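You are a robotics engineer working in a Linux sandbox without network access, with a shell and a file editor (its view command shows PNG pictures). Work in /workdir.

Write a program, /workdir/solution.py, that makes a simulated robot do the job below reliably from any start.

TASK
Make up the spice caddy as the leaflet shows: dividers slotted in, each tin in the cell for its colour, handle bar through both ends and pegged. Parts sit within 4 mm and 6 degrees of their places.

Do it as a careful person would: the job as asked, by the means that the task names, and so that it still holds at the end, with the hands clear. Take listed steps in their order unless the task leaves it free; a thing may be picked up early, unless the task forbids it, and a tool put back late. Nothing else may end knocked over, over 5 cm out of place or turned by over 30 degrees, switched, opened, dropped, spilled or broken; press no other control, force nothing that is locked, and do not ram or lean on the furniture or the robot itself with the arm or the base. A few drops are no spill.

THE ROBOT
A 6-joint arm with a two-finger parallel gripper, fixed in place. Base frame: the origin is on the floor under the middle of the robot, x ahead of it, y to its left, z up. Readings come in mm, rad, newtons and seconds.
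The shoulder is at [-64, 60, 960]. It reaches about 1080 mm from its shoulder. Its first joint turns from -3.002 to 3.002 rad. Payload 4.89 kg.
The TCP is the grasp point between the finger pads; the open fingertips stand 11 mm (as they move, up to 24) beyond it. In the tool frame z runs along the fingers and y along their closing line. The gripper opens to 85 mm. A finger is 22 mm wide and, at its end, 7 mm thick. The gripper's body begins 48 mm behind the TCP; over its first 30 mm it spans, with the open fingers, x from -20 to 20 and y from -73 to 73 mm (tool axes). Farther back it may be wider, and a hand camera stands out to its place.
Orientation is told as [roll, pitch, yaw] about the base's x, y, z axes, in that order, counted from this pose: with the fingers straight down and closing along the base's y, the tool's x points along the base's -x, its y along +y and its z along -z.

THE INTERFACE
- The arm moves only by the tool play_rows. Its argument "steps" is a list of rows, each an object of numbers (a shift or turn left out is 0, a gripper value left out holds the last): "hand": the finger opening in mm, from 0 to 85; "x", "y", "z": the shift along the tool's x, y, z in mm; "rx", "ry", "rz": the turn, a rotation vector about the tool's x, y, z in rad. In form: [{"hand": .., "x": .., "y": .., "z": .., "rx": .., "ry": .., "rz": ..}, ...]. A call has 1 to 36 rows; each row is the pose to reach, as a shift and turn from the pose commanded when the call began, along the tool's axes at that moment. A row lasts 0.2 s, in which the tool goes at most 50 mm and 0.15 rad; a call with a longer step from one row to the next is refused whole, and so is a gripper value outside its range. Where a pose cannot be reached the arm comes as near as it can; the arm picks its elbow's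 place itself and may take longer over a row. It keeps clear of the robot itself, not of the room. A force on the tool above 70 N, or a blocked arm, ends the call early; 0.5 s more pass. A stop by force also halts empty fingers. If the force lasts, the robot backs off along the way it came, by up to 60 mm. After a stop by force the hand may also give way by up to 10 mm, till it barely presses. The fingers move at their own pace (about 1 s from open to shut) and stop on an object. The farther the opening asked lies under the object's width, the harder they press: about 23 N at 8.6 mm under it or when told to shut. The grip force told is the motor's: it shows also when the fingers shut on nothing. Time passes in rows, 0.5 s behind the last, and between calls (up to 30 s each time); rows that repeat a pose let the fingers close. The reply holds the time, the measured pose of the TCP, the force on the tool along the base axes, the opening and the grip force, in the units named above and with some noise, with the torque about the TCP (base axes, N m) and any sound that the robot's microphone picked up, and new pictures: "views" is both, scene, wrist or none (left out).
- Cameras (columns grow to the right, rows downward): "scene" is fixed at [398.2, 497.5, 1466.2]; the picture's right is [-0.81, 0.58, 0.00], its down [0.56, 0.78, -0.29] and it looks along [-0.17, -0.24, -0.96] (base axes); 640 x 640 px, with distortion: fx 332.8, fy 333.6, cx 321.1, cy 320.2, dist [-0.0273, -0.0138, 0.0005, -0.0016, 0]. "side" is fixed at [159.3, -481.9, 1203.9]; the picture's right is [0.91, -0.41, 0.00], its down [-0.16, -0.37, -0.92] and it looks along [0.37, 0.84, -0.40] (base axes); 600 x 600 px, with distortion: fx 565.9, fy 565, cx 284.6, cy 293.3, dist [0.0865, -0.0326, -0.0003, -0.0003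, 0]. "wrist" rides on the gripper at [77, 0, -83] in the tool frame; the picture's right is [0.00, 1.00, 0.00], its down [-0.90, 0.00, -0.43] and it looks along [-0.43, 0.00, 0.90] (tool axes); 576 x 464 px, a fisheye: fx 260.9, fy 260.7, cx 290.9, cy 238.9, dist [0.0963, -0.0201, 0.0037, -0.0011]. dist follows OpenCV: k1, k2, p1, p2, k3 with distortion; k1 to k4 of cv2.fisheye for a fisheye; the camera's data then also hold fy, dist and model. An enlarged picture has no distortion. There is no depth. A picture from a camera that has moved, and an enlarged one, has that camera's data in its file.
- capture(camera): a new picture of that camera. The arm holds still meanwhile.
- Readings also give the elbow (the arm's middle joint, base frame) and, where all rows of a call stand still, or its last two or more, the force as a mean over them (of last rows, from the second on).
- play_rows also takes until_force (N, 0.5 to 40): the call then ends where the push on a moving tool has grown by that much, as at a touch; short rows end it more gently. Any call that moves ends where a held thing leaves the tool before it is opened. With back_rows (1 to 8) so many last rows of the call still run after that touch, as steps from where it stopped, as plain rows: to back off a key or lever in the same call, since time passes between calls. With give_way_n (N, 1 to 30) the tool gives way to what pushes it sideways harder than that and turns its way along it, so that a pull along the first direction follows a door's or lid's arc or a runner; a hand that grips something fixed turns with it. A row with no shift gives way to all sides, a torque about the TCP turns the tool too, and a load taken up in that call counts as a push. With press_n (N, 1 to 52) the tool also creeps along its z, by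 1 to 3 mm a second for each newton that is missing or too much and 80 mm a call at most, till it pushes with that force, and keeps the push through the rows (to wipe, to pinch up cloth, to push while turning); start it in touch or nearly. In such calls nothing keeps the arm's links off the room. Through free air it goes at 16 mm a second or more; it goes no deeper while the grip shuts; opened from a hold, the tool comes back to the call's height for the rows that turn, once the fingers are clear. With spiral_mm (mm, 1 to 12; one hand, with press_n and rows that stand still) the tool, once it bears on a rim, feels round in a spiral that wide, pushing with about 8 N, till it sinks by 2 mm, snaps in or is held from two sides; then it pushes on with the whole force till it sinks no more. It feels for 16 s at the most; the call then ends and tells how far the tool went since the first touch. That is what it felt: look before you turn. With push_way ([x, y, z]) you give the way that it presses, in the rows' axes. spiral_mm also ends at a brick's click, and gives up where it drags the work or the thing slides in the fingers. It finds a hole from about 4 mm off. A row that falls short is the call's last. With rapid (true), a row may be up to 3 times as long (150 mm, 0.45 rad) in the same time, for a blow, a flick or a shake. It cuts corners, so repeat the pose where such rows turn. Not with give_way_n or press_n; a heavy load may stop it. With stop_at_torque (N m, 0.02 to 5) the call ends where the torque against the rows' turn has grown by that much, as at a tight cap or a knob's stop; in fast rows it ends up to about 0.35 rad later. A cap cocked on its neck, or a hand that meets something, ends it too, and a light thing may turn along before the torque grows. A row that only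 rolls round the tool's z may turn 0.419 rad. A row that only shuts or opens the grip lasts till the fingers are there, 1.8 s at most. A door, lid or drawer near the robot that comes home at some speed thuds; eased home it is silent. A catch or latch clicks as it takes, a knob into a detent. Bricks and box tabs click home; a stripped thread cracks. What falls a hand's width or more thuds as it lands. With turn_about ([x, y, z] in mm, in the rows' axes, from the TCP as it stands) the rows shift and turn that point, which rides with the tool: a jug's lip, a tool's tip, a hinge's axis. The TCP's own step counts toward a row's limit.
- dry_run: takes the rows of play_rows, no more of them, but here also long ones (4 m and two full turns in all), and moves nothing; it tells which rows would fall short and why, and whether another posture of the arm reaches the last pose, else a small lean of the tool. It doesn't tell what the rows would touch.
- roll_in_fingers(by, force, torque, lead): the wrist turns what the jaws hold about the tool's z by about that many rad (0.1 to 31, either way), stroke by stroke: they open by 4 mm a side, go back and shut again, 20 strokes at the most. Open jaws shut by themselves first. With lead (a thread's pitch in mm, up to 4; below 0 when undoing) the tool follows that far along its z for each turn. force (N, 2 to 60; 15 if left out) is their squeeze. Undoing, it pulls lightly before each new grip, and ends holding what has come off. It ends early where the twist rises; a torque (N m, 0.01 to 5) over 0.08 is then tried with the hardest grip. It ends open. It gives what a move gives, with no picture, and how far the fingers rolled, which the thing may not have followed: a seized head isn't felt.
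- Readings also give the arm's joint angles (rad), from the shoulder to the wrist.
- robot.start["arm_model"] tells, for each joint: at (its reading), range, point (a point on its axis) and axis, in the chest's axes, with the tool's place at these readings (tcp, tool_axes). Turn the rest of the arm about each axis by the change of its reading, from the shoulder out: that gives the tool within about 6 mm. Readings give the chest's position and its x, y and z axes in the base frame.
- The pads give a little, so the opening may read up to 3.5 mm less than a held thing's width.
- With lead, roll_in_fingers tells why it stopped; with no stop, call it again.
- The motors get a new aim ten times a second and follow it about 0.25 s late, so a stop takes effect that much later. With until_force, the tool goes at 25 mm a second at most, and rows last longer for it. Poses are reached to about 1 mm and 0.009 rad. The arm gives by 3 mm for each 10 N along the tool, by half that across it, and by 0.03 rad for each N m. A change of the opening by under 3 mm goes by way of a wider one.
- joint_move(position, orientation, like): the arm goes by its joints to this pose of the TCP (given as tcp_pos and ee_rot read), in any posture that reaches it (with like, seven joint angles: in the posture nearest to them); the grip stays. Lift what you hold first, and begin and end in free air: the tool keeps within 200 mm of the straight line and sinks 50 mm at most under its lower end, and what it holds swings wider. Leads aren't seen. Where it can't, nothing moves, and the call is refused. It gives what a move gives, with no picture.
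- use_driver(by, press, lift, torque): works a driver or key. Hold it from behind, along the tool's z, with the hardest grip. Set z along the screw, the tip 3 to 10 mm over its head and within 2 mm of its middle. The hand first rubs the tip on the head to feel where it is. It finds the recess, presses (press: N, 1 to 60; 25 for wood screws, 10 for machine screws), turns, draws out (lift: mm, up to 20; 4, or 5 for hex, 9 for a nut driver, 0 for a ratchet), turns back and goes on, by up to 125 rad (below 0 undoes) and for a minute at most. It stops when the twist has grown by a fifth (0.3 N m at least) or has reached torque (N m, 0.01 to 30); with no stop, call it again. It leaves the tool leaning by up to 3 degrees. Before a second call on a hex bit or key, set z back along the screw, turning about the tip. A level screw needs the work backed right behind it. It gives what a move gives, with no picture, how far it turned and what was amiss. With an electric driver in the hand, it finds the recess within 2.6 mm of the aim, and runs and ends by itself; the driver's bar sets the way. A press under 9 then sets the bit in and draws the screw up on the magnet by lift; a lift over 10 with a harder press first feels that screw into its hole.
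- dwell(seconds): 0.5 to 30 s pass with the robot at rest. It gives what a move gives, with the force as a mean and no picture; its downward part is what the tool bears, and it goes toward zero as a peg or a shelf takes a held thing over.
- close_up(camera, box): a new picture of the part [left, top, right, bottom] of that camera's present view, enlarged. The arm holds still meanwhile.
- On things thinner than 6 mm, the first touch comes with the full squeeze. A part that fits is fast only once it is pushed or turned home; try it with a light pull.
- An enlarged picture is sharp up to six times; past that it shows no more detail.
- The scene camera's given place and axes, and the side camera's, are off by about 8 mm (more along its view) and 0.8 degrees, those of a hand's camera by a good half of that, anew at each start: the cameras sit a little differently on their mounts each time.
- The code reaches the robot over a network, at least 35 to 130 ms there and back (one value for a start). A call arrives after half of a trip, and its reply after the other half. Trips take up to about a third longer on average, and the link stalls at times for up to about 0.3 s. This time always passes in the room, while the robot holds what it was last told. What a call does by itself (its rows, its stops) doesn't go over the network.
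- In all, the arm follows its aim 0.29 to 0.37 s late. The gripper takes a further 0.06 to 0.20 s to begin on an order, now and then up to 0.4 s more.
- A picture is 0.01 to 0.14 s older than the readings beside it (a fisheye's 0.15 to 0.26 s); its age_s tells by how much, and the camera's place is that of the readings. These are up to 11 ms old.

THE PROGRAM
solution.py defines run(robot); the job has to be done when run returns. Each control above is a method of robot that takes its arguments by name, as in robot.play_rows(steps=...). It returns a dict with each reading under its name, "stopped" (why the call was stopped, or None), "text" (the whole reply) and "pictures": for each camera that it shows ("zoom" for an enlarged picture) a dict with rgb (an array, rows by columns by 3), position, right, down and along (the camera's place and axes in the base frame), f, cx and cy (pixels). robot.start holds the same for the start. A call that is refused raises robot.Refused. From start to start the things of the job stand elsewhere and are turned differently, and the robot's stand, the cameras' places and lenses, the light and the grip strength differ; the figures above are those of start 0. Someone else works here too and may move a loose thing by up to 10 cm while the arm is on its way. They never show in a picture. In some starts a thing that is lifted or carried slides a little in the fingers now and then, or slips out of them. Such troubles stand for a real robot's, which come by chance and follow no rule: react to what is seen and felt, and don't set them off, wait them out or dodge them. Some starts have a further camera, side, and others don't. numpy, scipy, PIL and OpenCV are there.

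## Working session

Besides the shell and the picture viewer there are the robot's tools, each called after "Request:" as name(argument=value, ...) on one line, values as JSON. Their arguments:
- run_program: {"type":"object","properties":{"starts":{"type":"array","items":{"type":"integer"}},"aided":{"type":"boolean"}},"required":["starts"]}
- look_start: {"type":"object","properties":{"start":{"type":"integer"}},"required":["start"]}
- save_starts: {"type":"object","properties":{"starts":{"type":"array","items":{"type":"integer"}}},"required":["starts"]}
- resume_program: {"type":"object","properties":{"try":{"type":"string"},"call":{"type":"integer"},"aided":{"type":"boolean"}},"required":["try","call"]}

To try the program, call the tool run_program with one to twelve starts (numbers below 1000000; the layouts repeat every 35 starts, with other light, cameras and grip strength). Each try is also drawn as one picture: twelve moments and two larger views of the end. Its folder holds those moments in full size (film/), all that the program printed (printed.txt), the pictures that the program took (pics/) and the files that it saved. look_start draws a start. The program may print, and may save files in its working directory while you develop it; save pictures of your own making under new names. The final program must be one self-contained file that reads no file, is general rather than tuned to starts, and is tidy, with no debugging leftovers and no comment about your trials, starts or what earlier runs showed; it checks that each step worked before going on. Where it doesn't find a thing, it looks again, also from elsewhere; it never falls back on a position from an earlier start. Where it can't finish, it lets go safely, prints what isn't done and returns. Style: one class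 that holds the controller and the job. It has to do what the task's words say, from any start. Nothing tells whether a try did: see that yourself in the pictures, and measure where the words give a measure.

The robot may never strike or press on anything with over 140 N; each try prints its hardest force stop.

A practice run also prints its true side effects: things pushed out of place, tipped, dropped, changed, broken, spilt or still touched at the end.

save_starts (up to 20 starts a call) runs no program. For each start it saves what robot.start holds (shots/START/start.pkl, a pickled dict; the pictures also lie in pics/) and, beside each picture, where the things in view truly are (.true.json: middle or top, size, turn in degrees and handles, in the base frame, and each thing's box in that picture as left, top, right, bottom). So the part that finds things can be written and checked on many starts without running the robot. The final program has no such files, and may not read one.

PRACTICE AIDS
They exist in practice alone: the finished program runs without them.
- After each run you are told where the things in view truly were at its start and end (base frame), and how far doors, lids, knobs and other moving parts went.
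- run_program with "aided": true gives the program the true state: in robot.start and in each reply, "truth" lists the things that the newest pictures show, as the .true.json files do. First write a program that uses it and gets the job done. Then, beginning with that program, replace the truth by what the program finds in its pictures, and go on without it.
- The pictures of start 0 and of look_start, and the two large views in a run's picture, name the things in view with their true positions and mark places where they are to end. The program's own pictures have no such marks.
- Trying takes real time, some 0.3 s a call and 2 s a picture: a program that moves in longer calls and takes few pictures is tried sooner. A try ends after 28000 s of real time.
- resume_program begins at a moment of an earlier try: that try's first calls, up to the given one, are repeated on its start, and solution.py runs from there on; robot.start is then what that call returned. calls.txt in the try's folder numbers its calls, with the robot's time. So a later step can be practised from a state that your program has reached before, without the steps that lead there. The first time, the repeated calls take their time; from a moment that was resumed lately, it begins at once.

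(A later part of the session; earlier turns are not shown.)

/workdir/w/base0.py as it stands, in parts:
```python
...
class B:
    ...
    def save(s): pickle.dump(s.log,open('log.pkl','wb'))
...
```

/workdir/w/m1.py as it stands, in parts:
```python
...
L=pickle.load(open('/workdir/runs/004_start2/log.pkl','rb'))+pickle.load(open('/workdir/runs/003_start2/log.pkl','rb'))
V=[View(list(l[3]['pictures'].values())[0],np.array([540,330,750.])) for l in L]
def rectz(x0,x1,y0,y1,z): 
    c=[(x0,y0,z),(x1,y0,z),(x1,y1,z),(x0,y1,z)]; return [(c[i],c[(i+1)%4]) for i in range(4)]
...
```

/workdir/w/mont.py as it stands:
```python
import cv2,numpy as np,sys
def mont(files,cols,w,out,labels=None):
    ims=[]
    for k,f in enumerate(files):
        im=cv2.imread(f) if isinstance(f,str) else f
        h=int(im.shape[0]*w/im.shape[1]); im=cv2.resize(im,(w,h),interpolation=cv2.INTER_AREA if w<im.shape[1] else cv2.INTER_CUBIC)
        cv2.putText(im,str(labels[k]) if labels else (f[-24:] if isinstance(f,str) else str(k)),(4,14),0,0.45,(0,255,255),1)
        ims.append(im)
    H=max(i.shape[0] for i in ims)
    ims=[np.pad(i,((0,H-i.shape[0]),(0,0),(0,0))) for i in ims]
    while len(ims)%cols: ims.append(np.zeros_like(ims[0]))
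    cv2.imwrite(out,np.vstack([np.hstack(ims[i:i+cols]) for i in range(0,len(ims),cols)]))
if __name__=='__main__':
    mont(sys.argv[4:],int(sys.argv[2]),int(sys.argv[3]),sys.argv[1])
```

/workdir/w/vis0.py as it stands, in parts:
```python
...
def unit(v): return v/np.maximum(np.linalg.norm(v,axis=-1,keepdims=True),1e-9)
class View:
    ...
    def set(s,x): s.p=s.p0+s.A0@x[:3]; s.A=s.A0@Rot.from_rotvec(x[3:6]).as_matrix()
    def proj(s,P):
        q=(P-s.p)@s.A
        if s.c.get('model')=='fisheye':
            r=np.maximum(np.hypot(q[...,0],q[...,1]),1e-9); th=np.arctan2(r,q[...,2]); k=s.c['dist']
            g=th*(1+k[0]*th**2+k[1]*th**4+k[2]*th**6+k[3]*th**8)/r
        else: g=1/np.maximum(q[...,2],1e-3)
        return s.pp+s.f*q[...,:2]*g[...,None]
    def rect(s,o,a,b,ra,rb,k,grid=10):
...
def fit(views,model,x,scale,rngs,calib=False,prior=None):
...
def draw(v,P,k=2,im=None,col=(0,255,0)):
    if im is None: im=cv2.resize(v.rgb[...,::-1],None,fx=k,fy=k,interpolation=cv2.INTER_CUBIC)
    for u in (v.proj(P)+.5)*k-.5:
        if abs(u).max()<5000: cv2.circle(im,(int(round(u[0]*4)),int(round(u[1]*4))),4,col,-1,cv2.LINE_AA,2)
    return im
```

View /workdir/w/m1.jpg

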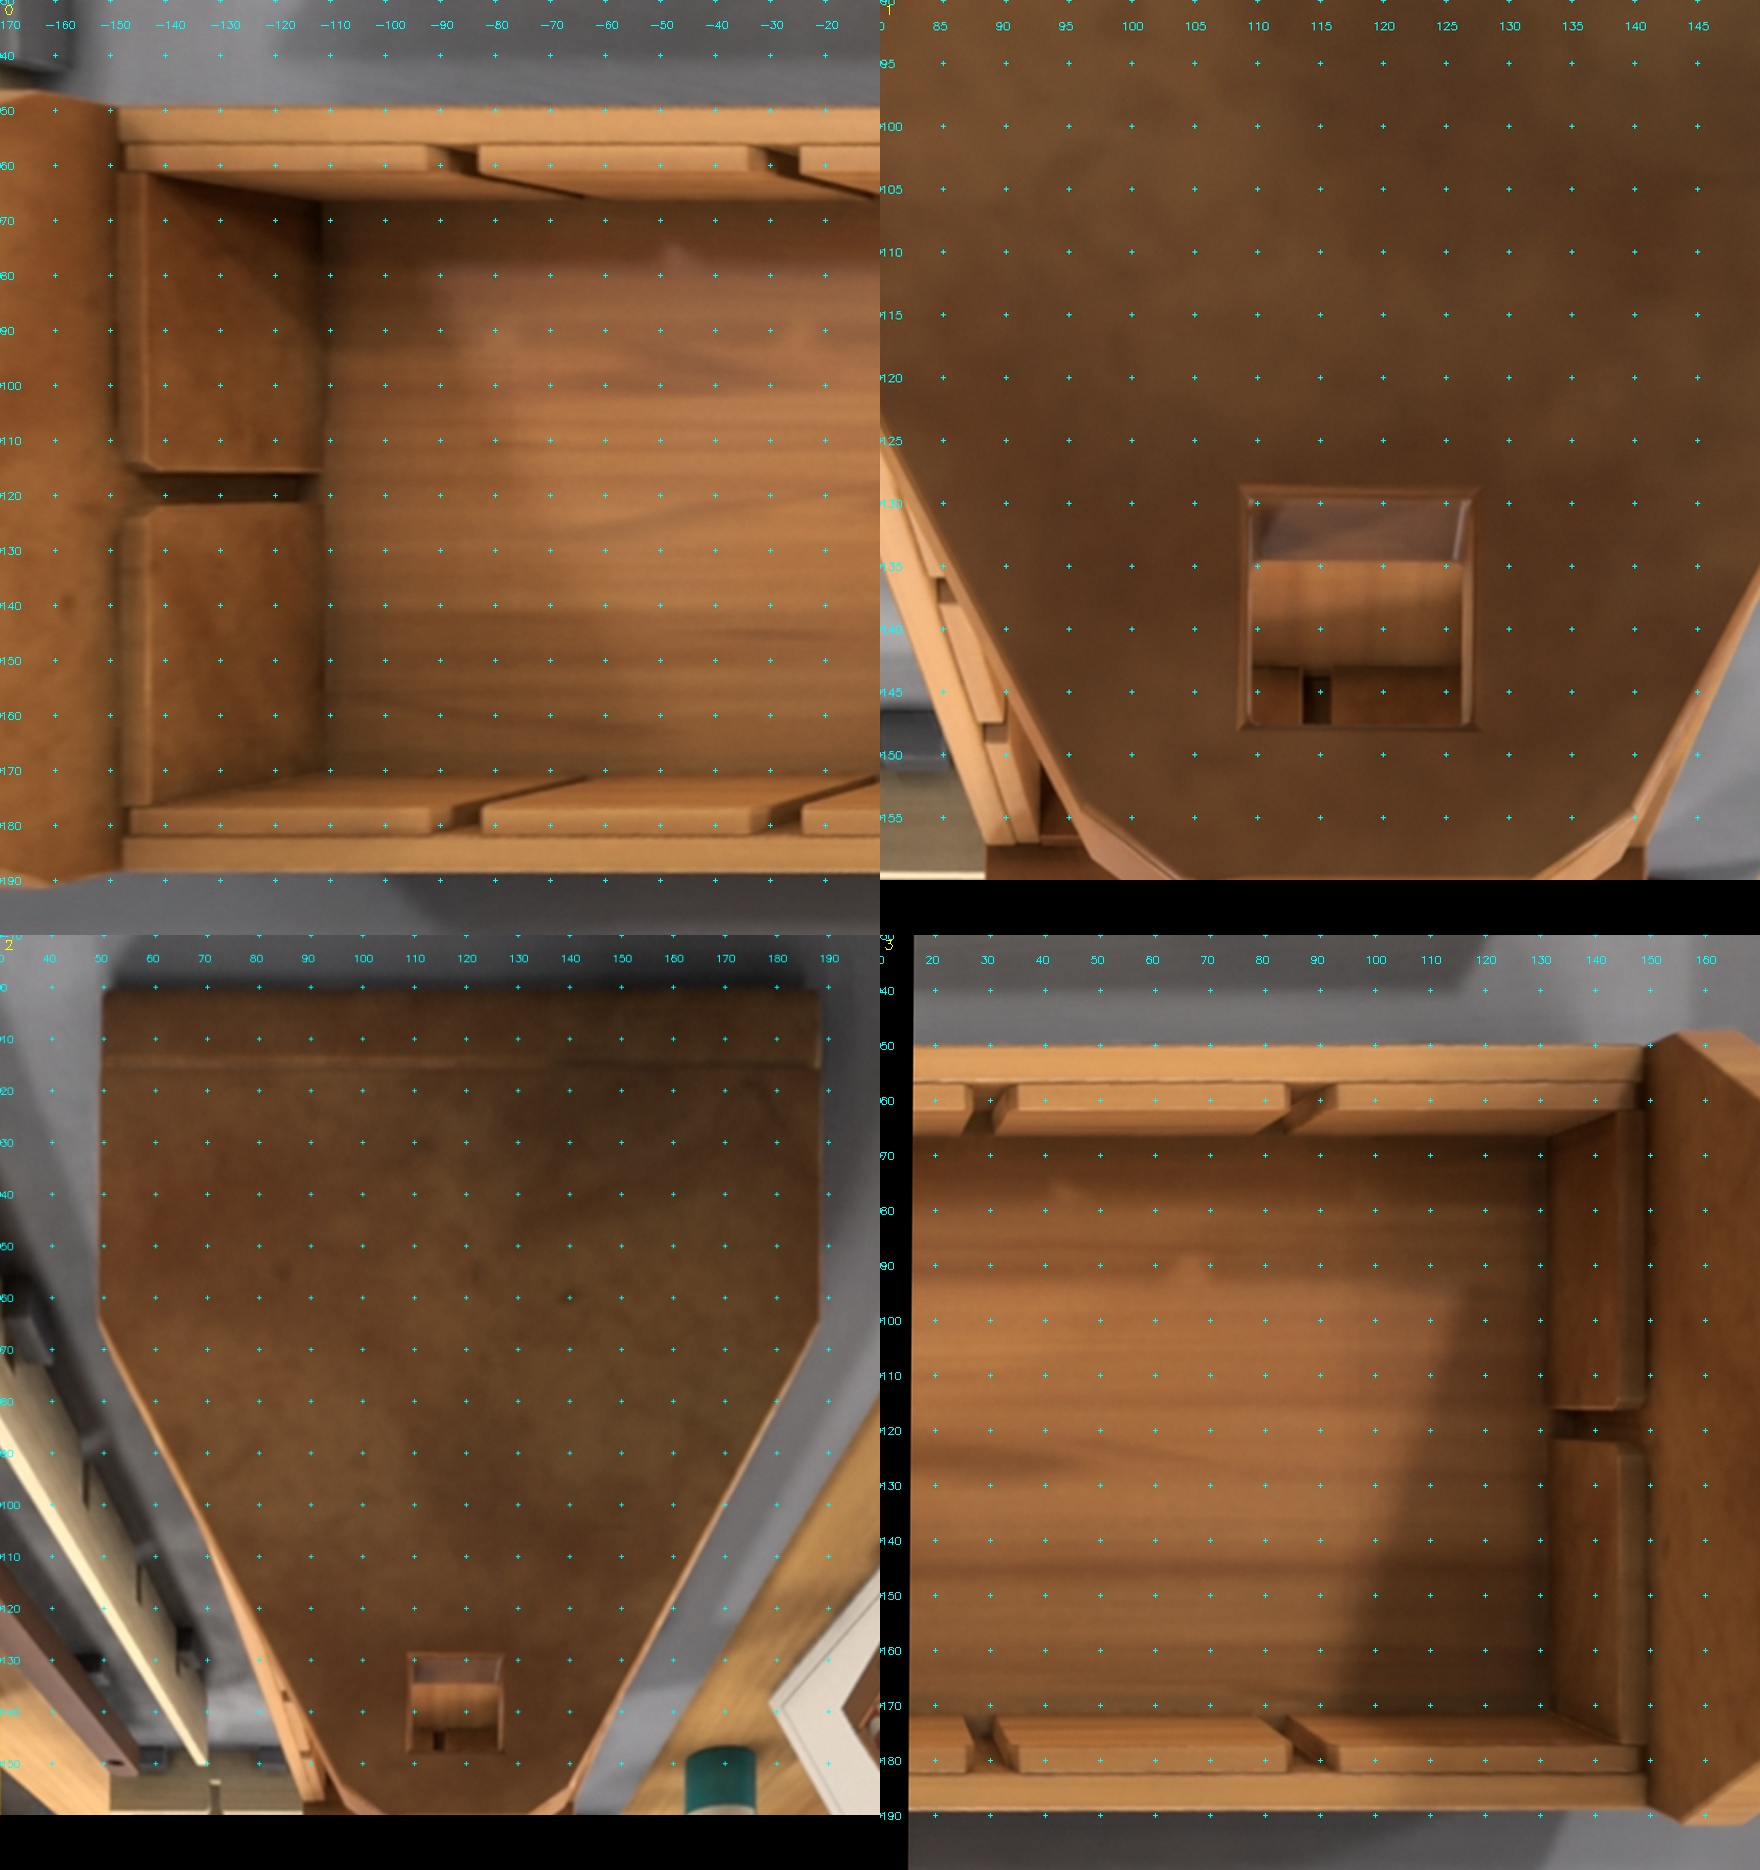

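```bash
cd /workdir; cat > w/m2.py <<'E'
import sys; sys.path.insert(0,'/workdir/w')
from m1 import *
from scipy.spatial import ConvexHull
def hull(P): return np.unique(ConvexHull(np.array(P,float)).equations.round(6),axis=0)
def box(x0,x1,y0,y1,z0,z1): return hull([(x,y,z) for x in(x0,x1) for y in(y0,y1) for z in(z0,z1)])
def hidden(P,eye,solids,eps=1.):
    h=np.zeros(len(P),bool)
    for S in solids:
        a=P@S[:,:3].T+S[:,3]+eps;b=(eye-P)@S[:,:3].T; b[abs(b)<1e-9]=1e-9
        t=-a/b; h|=np.maximum(np.where(b<0,t,0).max(1),0)<np.minimum(np.where(b>0,t,1).min(1),1)
    return h
names='cx cy yaw W H Li Lo Hs wt Ht wu Hu Wi Wr Hr Zf Lr mx0 mx1 my dt dH dl ds'.split()
x0=[120,0,0,70,52,148,158,64,22,155,14,160,63,58,52,14,143,-80,240,370,2.5,36,146.5,61.5]
def geo(x):
    cx,cy,yaw,W,H,Li,Lo,Hs,wt,Ht,wu,Hu,Wi,Wr,Hr,Zf,Lr,mx0,mx1,my,dt,dH,dl,ds=x[:len(names)]
    S=[];so=[]
    def add(a,b,n): S.append((a,b,n))
    for s in(1,-1):
        add((s*W,-145,H),(s*W,145,H),60); add((s*W,-155,0),(s*W,155,0),60); add((s*Wi,-140,H),(s*Wi,140,H),1)
        for y in(-116,-58,0,58,116): add((s*Wr,y-22,Hr),(s*Wr,y+22,Hr),8); add((s*Wr,y-22,Zf),(s*Wr,y+22,Zf),8)
        so.append(box(*sorted((s*Wr,s*W)),-Li,Li,0,Hr))
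        pr=[(-W,0),(-W,Hs),(-wt,Ht),(-wu,Hu),(wu,Hu),(wt,Ht),(W,Hs),(W,0)]
        so.append(hull([(a,s*y,b) for a,b in pr for y in(Li,Lo)]))
        for k,n in enumerate((12,20,2,6,2,20,12,28)):
            for y in((Li,Lo) if 0<k<6 else (Lo,)): add((pr[k][0],s*y,pr[k][1]),(pr[(k+1)%8][0],s*y,pr[(k+1)%8][1]),n)
        for t in(1,-1): add((t*8,s*Lr,Hr),(t*52,s*Lr,Hr),8);add((t*8,s*Lr,Zf),(t*52,s*Lr,Zf),8)
    def mk(S):
        P=np.vstack([np.array(a)+(np.array(b)-a)*((np.arange(n)+.5)/n)[:,None] for a,b,n in S]);T=np.vstack([np.tile(unit(np.array(b,float)-a),(n,1)) for a,b,n in S]);return P,T
    P,T=mk(S);R=Rot.from_euler('z',yaw).as_matrix();P=P@R.T+[cx,cy,0]
    so=[np.c_[s[:,:3],s[:,3]-s[:,:3]@[cx,cy,0]] for s in so]
    S=[(a,b,n) for (a,b),n in zip(rectz(-dt,dt,-dl,dl,dH),(2,60,2,60))];so.append(box(-2.5,2.5,-146.5,146.5,0,36))
    for y in (222,268,-222,-268): S+=[(a,b,n) for (a,b),n in zip(rectz(-10-ds,-10+ds,y-dt,y+dt,dH),(24,2,24,2))];so.append(box(-71.5,51.5,y-2.5,y+2.5,0,36))
    S+=[(a,b,n) for (a,b),n in zip(rectz(mx0,mx1,-my,my,0),(30,60,30,60))]
    Q,U=mk(S)
    return np.vstack([P,Q]),np.vstack([T,U]),so
from functools import lru_cache
geoc=lru_cache(4)(geo)
vc={}
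def model(x,v):
    P,T,so=geoc(tuple(x[:len(names)]))
    if id(v) not in vc: vc[id(v)]=~hidden(P,v.p,so)
    return P,T,vc[id(v)]
if __name__=='__main__':
    F=[V[i] for i in range(42) if L[i][0]!='z' and i not in (6,30)]
    x=np.r_[x0,np.load('w/x2.npy')];sc=np.r_[np.ones(len(x0)),1,1,1,.003,.003,.003];sc[2]=.003
    x=fit(Z,model,x,sc,(3,2,1.5,1,1),True);print(dict(zip(names,x.round(2).tolist())),x[-6:]*[1,1,1,1e3,1e3,1e3])
    np.save('w/x2b.npy',x)
    y=fit(F,model,x,sc,(8,3,2,1),True);print(dict(zip(names,y.round(2).tolist())),y[-6:]*[1,1,1,1e3,1e3,1e3])
    for v in V: v.set(x[-6:])
    ims=[draw(v,model(x,v)[0][model(x,v)[2]]) for v in (V[3],V[4],V[35],V[20])]
    mont(ims,2,900,'w/m1.jpg')
E
time python3 w/m2.py
```

```text
n 7853 mad 0.25746015964082114
{'cx': 119.24, 'cy': 0.74, 'yaw': 0.0, 'W': 69.13, 'H': 52.91, 'Li': 147.59, 'Lo': 159.06, 'Hs': 65.01, 'wt': 21.92, 'Ht': 154.18, 'wu': 12.94, 'Hu': 160.53, 'Wi': 63.01, 'Wr': 57.51, 'Hr': 52.95, 'Zf': 19.15, 'Lr': 142.67, 'mx0': -79.23, 'mx1': 235.78, 'my': 366.34, 'dt': 2.47, 'dH': 35.08, 'dl': 146.56, 'ds': 61.36} [  0.86   -0.212 -11.151   1.868  -2.307   7.743]
n 11003 mad 0.4183045979734995
{'cx': 119.22, 'cy': 0.79, 'yaw': 0.0, 'W': 68.98, 'H': 52.9, 'Li': 147.17, 'Lo': 158.65, 'Hs': 64.14, 'wt': 21.71, 'Ht': 153.72, 'wu': 13.16, 'Hu': 159.95, 'Wi': 63.77, 'Wr': 57.02, 'Hr': 51.67, 'Zf': 23.98, 'Lr': 141.51, 'mx0': -79.85, 'mx1': 232.61, 'my': 357.2, 'dt': 3.09, 'dH': 34.37, 'dl': 146.4, 'ds': 61.53} [  1.101   0.182 -10.354   3.195  -2.828   8.536]
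real	0m16.428s
user	0m25.120s
sys	0m0.439s
```

View /workdir/w/m1.jpg

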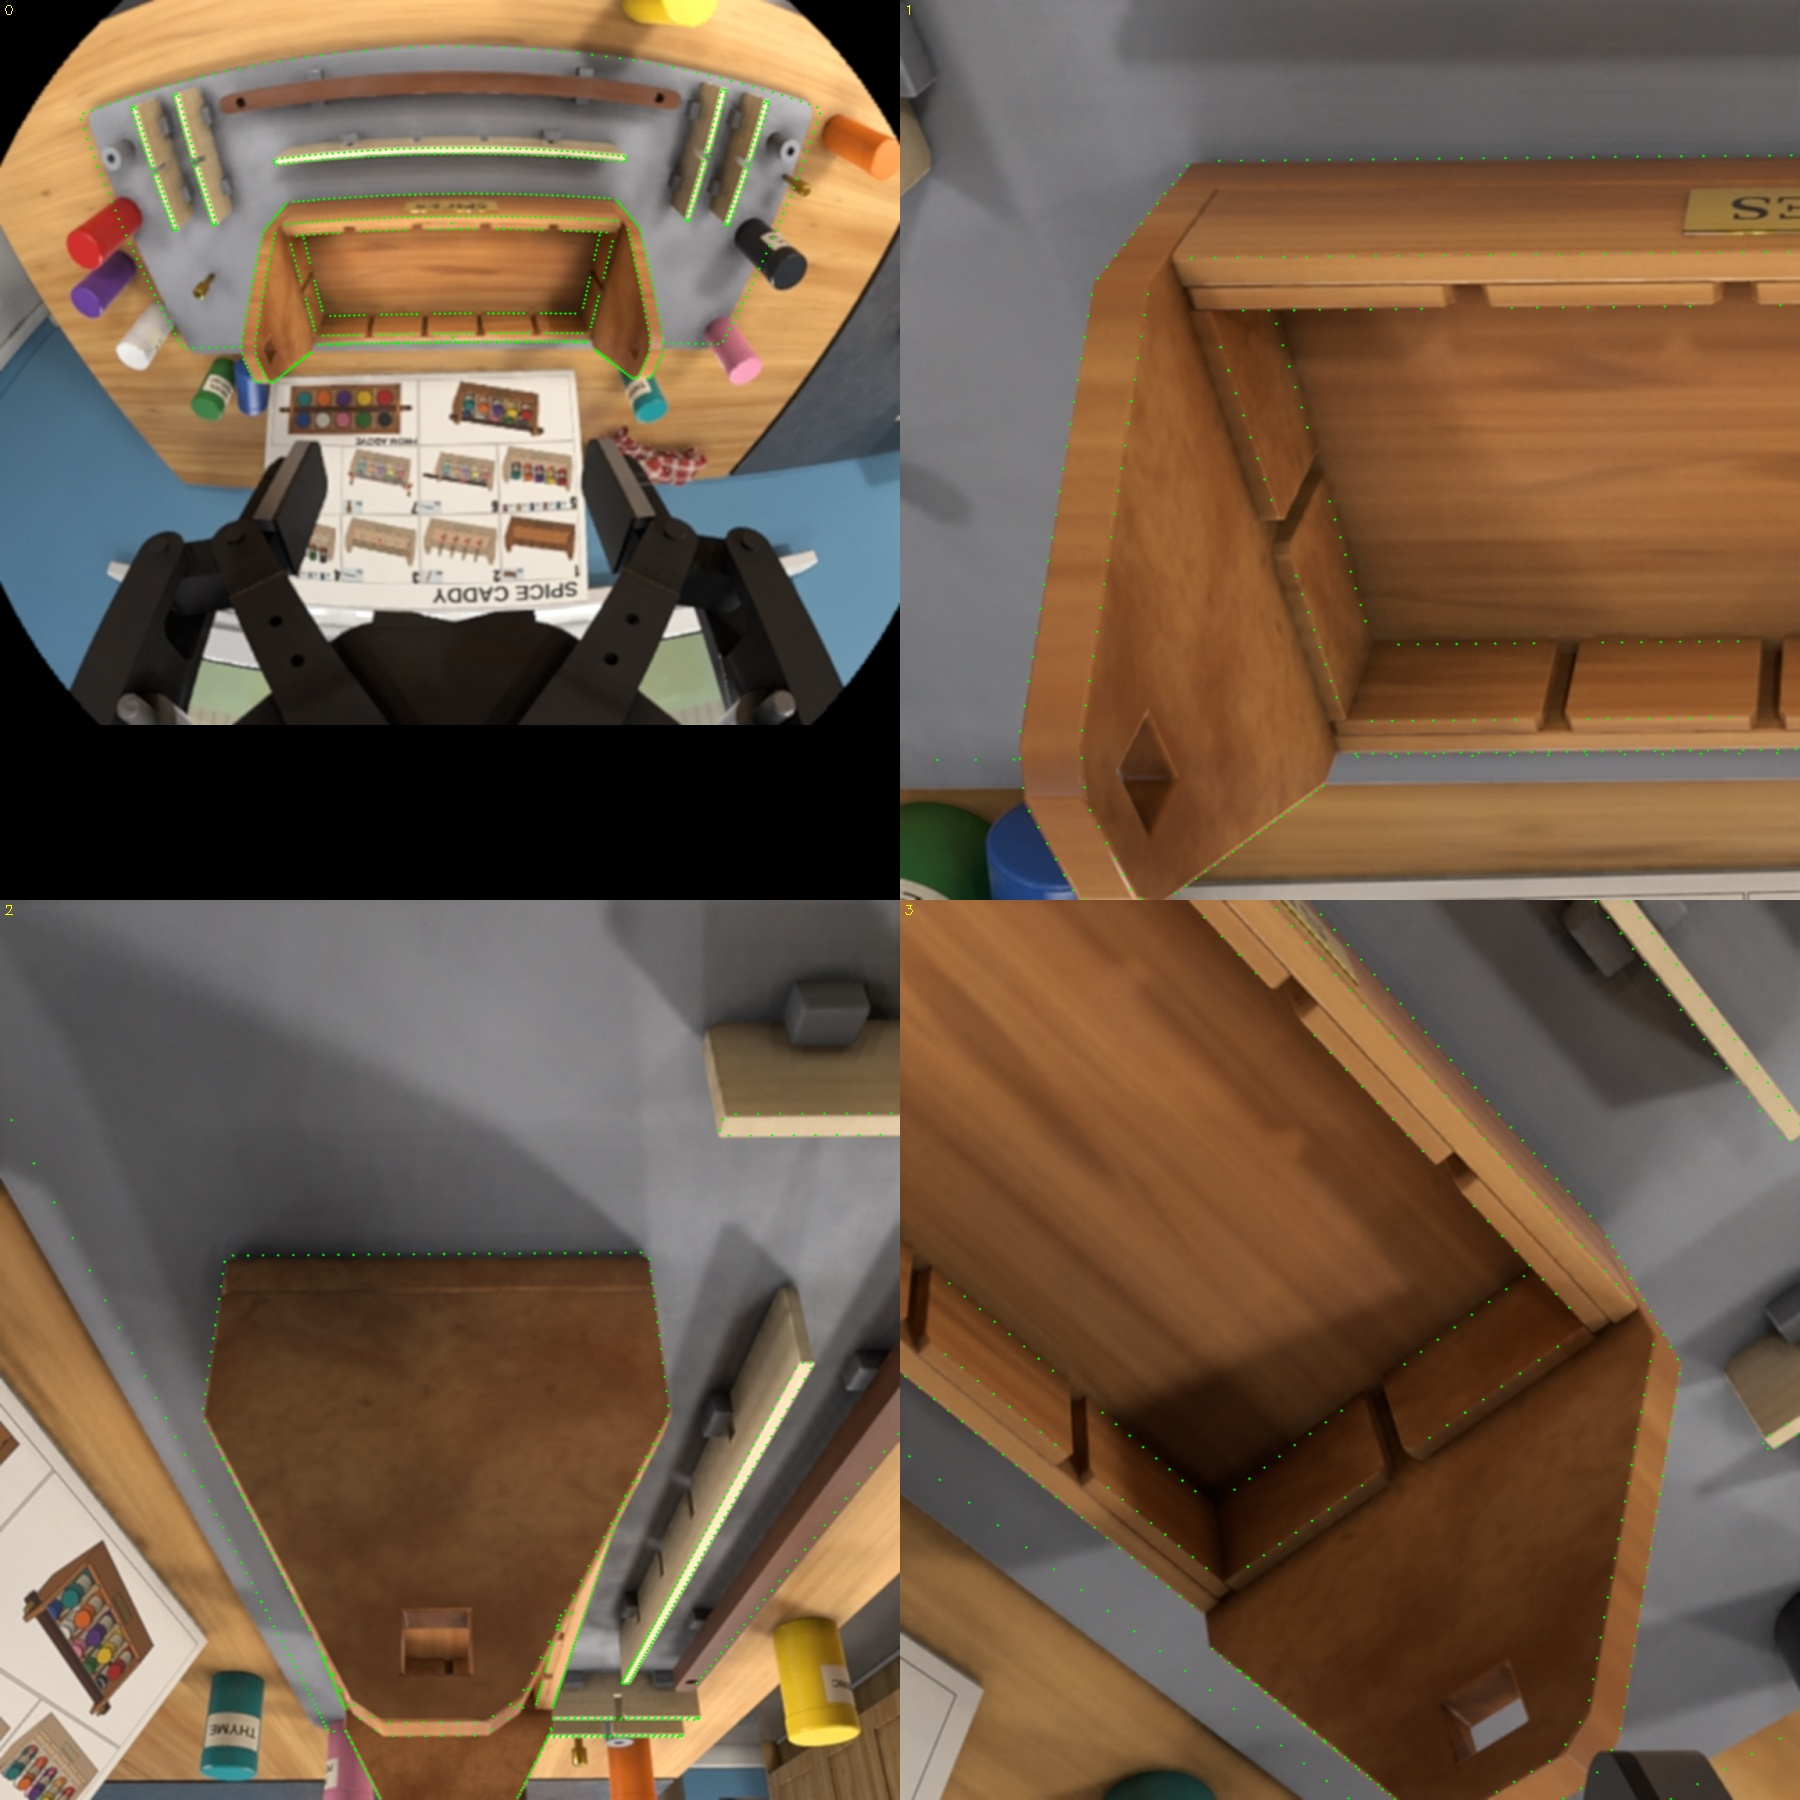

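```bash
cd /workdir; python3 - <<'E'
s=open('w/m2.py').read()
s=s.replace("dl ds'.split()","dl ds gx gy gz ga'.split()").replace("143,-80,240,370,2.5,36,146.5,61.5]","143,-80,250,357,2.5,36,146.5,61.5,0,0,0,0]").replace("dl,ds=x[","dl,ds,gx,gy,gz,ga=x[").replace("return np.vstack([P,Q]),","return np.vstack([P,Q])@Rot.from_euler('z',ga/1000).as_matrix().T+[gx,gy,gz],").replace("Rot.from_euler('z',yaw)","Rot.from_euler('z',yaw/1000)").replace(";sc[2]=.003","")
s=s[:s.index("    ims=")]
open('w/m2.py','w').write(s)
E
python3 w/m2.py
cat > w/m3.py <<'E'
import sys; sys.path.insert(0,'/workdir/w')
from m2 import *
x=np.load('w/x2b.npy'); g=x[len(names)-4:len(names)]
Mw=Rot.from_euler('z',g[3]/1000).as_matrix()
V=[View(list(l[3]['pictures'].values())[0],np.array([540,330,750.])+g[:3]+Mw@[120,0,0],Mw) for l in L]
for v in V: v.set(x[-6:])
if __name__=='__main__':
  print([(i,l[0]) for i,l in enumerate(L)][42:])
  X,Y,Zz=np.eye(3)
  ims=[V[3].rect((0,0,-10),Y,X,(-700,700),(-350,600),1.3,50),V[33].rect((0,0,0),X,Zz,(-100,600),(-50,400),2.5,50)]
  mont(ims,1,1700,'w/m1.jpg')
E
python3 w/m3.py
```

```text
n 8203 mad 0.2161090205179792
{'cx': 119.83, 'cy': -0.15, 'yaw': 0.62, 'W': 69.24, 'H': 50.62, 'Li': 147.73, 'Lo': 159.15, 'Hs': 62.83, 'wt': 21.66, 'Ht': 152.72, 'wu': 12.67, 'Hu': 158.46, 'Wi': 63.12, 'Wr': 57.57, 'Hr': 50.81, 'Zf': 15.46, 'Lr': 142.78, 'mx0': -79.7, 'mx1': 247.14, 'my': 355.16, 'dt': 2.57, 'dH': 32.77, 'dl': 146.47, 'ds': 61.59, 'gx': -0.62, 'gy': 0.85, 'gz': 1.87, 'ga': 0.39} [  0.556  -0.544 -11.217   1.27   -1.991   9.746]
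n 11390 mad 0.28476911021003865
{'cx': 120.02, 'cy': -0.01, 'yaw': -0.36, 'W': 69.17, 'H': 54.95, 'Li': 147.55, 'Lo': 159.08, 'Hs': 66.37, 'wt': 21.65, 'Ht': 156.21, 'wu': 13.09, 'Hu': 162.3, 'Wi': 63.97, 'Wr': 57.21, 'Hr': 53.5, 'Zf': 25.62, 'Lr': 141.98, 'mx0': -80.2, 'mx1': 250.09, 'my': 359.92, 'dt': 2.94, 'dH': 36.36, 'dl': 146.65, 'ds': 61.8, 'gx': -0.81, 'gy': 0.75, 'gz': -1.65, 'ga': 0.6} [  0.73    0.394 -11.722   2.983  -2.093   9.739]
[(42, 'g85'), (43, 'gw85'), (44, 'g45'), (45, 'gw45'), (46, 'g5'), (47, 'gw5'), (48, 'g5'), (49, 'gw5'), (50, 's'), (51, 'leaf'), (52, 'leaf2'), (53, 'z'), (54, 'z'), (55, 'z'), (56, 'z'), (57, 'z'), (58, 'top'), (59, 'z'), (60, 'long'), (61, 'z'), (62, 'short'), (63, 'short2'), (64, 'z'), (65, 'end'), (66, 'z'), (67, 'shut'), (68, 's'), (69, 's')]
```

View /workdir/w/m1.jpg

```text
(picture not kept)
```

```bash
cd /workdir; sed -i 's/+g\[:3\]+Mw@\[120,0,0\]/+g[:3]+Mw@[120,0,-3.2]/' w/m3.py; cat > w/m4.py <<'E'
import sys; sys.path.insert(0,'/workdir/w')
from m3 import *
X,Y,Zz=np.eye(3)
def tri(obs):
    r=least_squares(lambda P:np.concatenate([V[i].proj(P)-u for i,u in obs]),[0,0,0.]);return r.x,abs(r.fun).max()
k=576/480
P,e=tri([(37,np.array([1620-1440,750-480])*k),(39,np.array([740-480,1232-960])*k),(41,np.array([1598-1440,1180-960])*k)]);print(P,e)
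d=unit((P-V[37].p)*[1,1,0]);a=np.cross(d,Zz)
ims=[V[37].rect(P*[1,1,0],a,Zz,(-30,30),(-5,55),10,5),V[34].rect((0,-159,0),X,Zz,(-30,30),(110,170),10,5),V[64].rect((0,0,26),X,Y,(-202,-142),(-200,-140),10,5),
V[64].rect((0,-219.5,0),X,Zz,(-200,-60),(-20,60),4.3),V[61].rect((-122.5,0,0),Y,Zz,(10,150),(-20,60),4.3),V[62].rect((0,0,10),Y,X,(-370,-70),(-210,-40),2,20)]
print('holder',tri([(36,np.array([1124-960,501-480])*k),(38,np.array([358,1006-960])*k),(40,np.array([1107-960,1021-960])*k)]))
ims+= [cv2.resize(V[i].rgb[...,::-1],None,fx=1,fy=1) for i in (52,30,12)]
mont(ims,3,576,'w/m1.jpg')
E
python3 w/m4.py
```

```text
[   6.604 -271.929   38.752] 1.482724948888233
holder (array([-150.318, -321.967,   24.947]), np.float64(0.5763727217922217))
```

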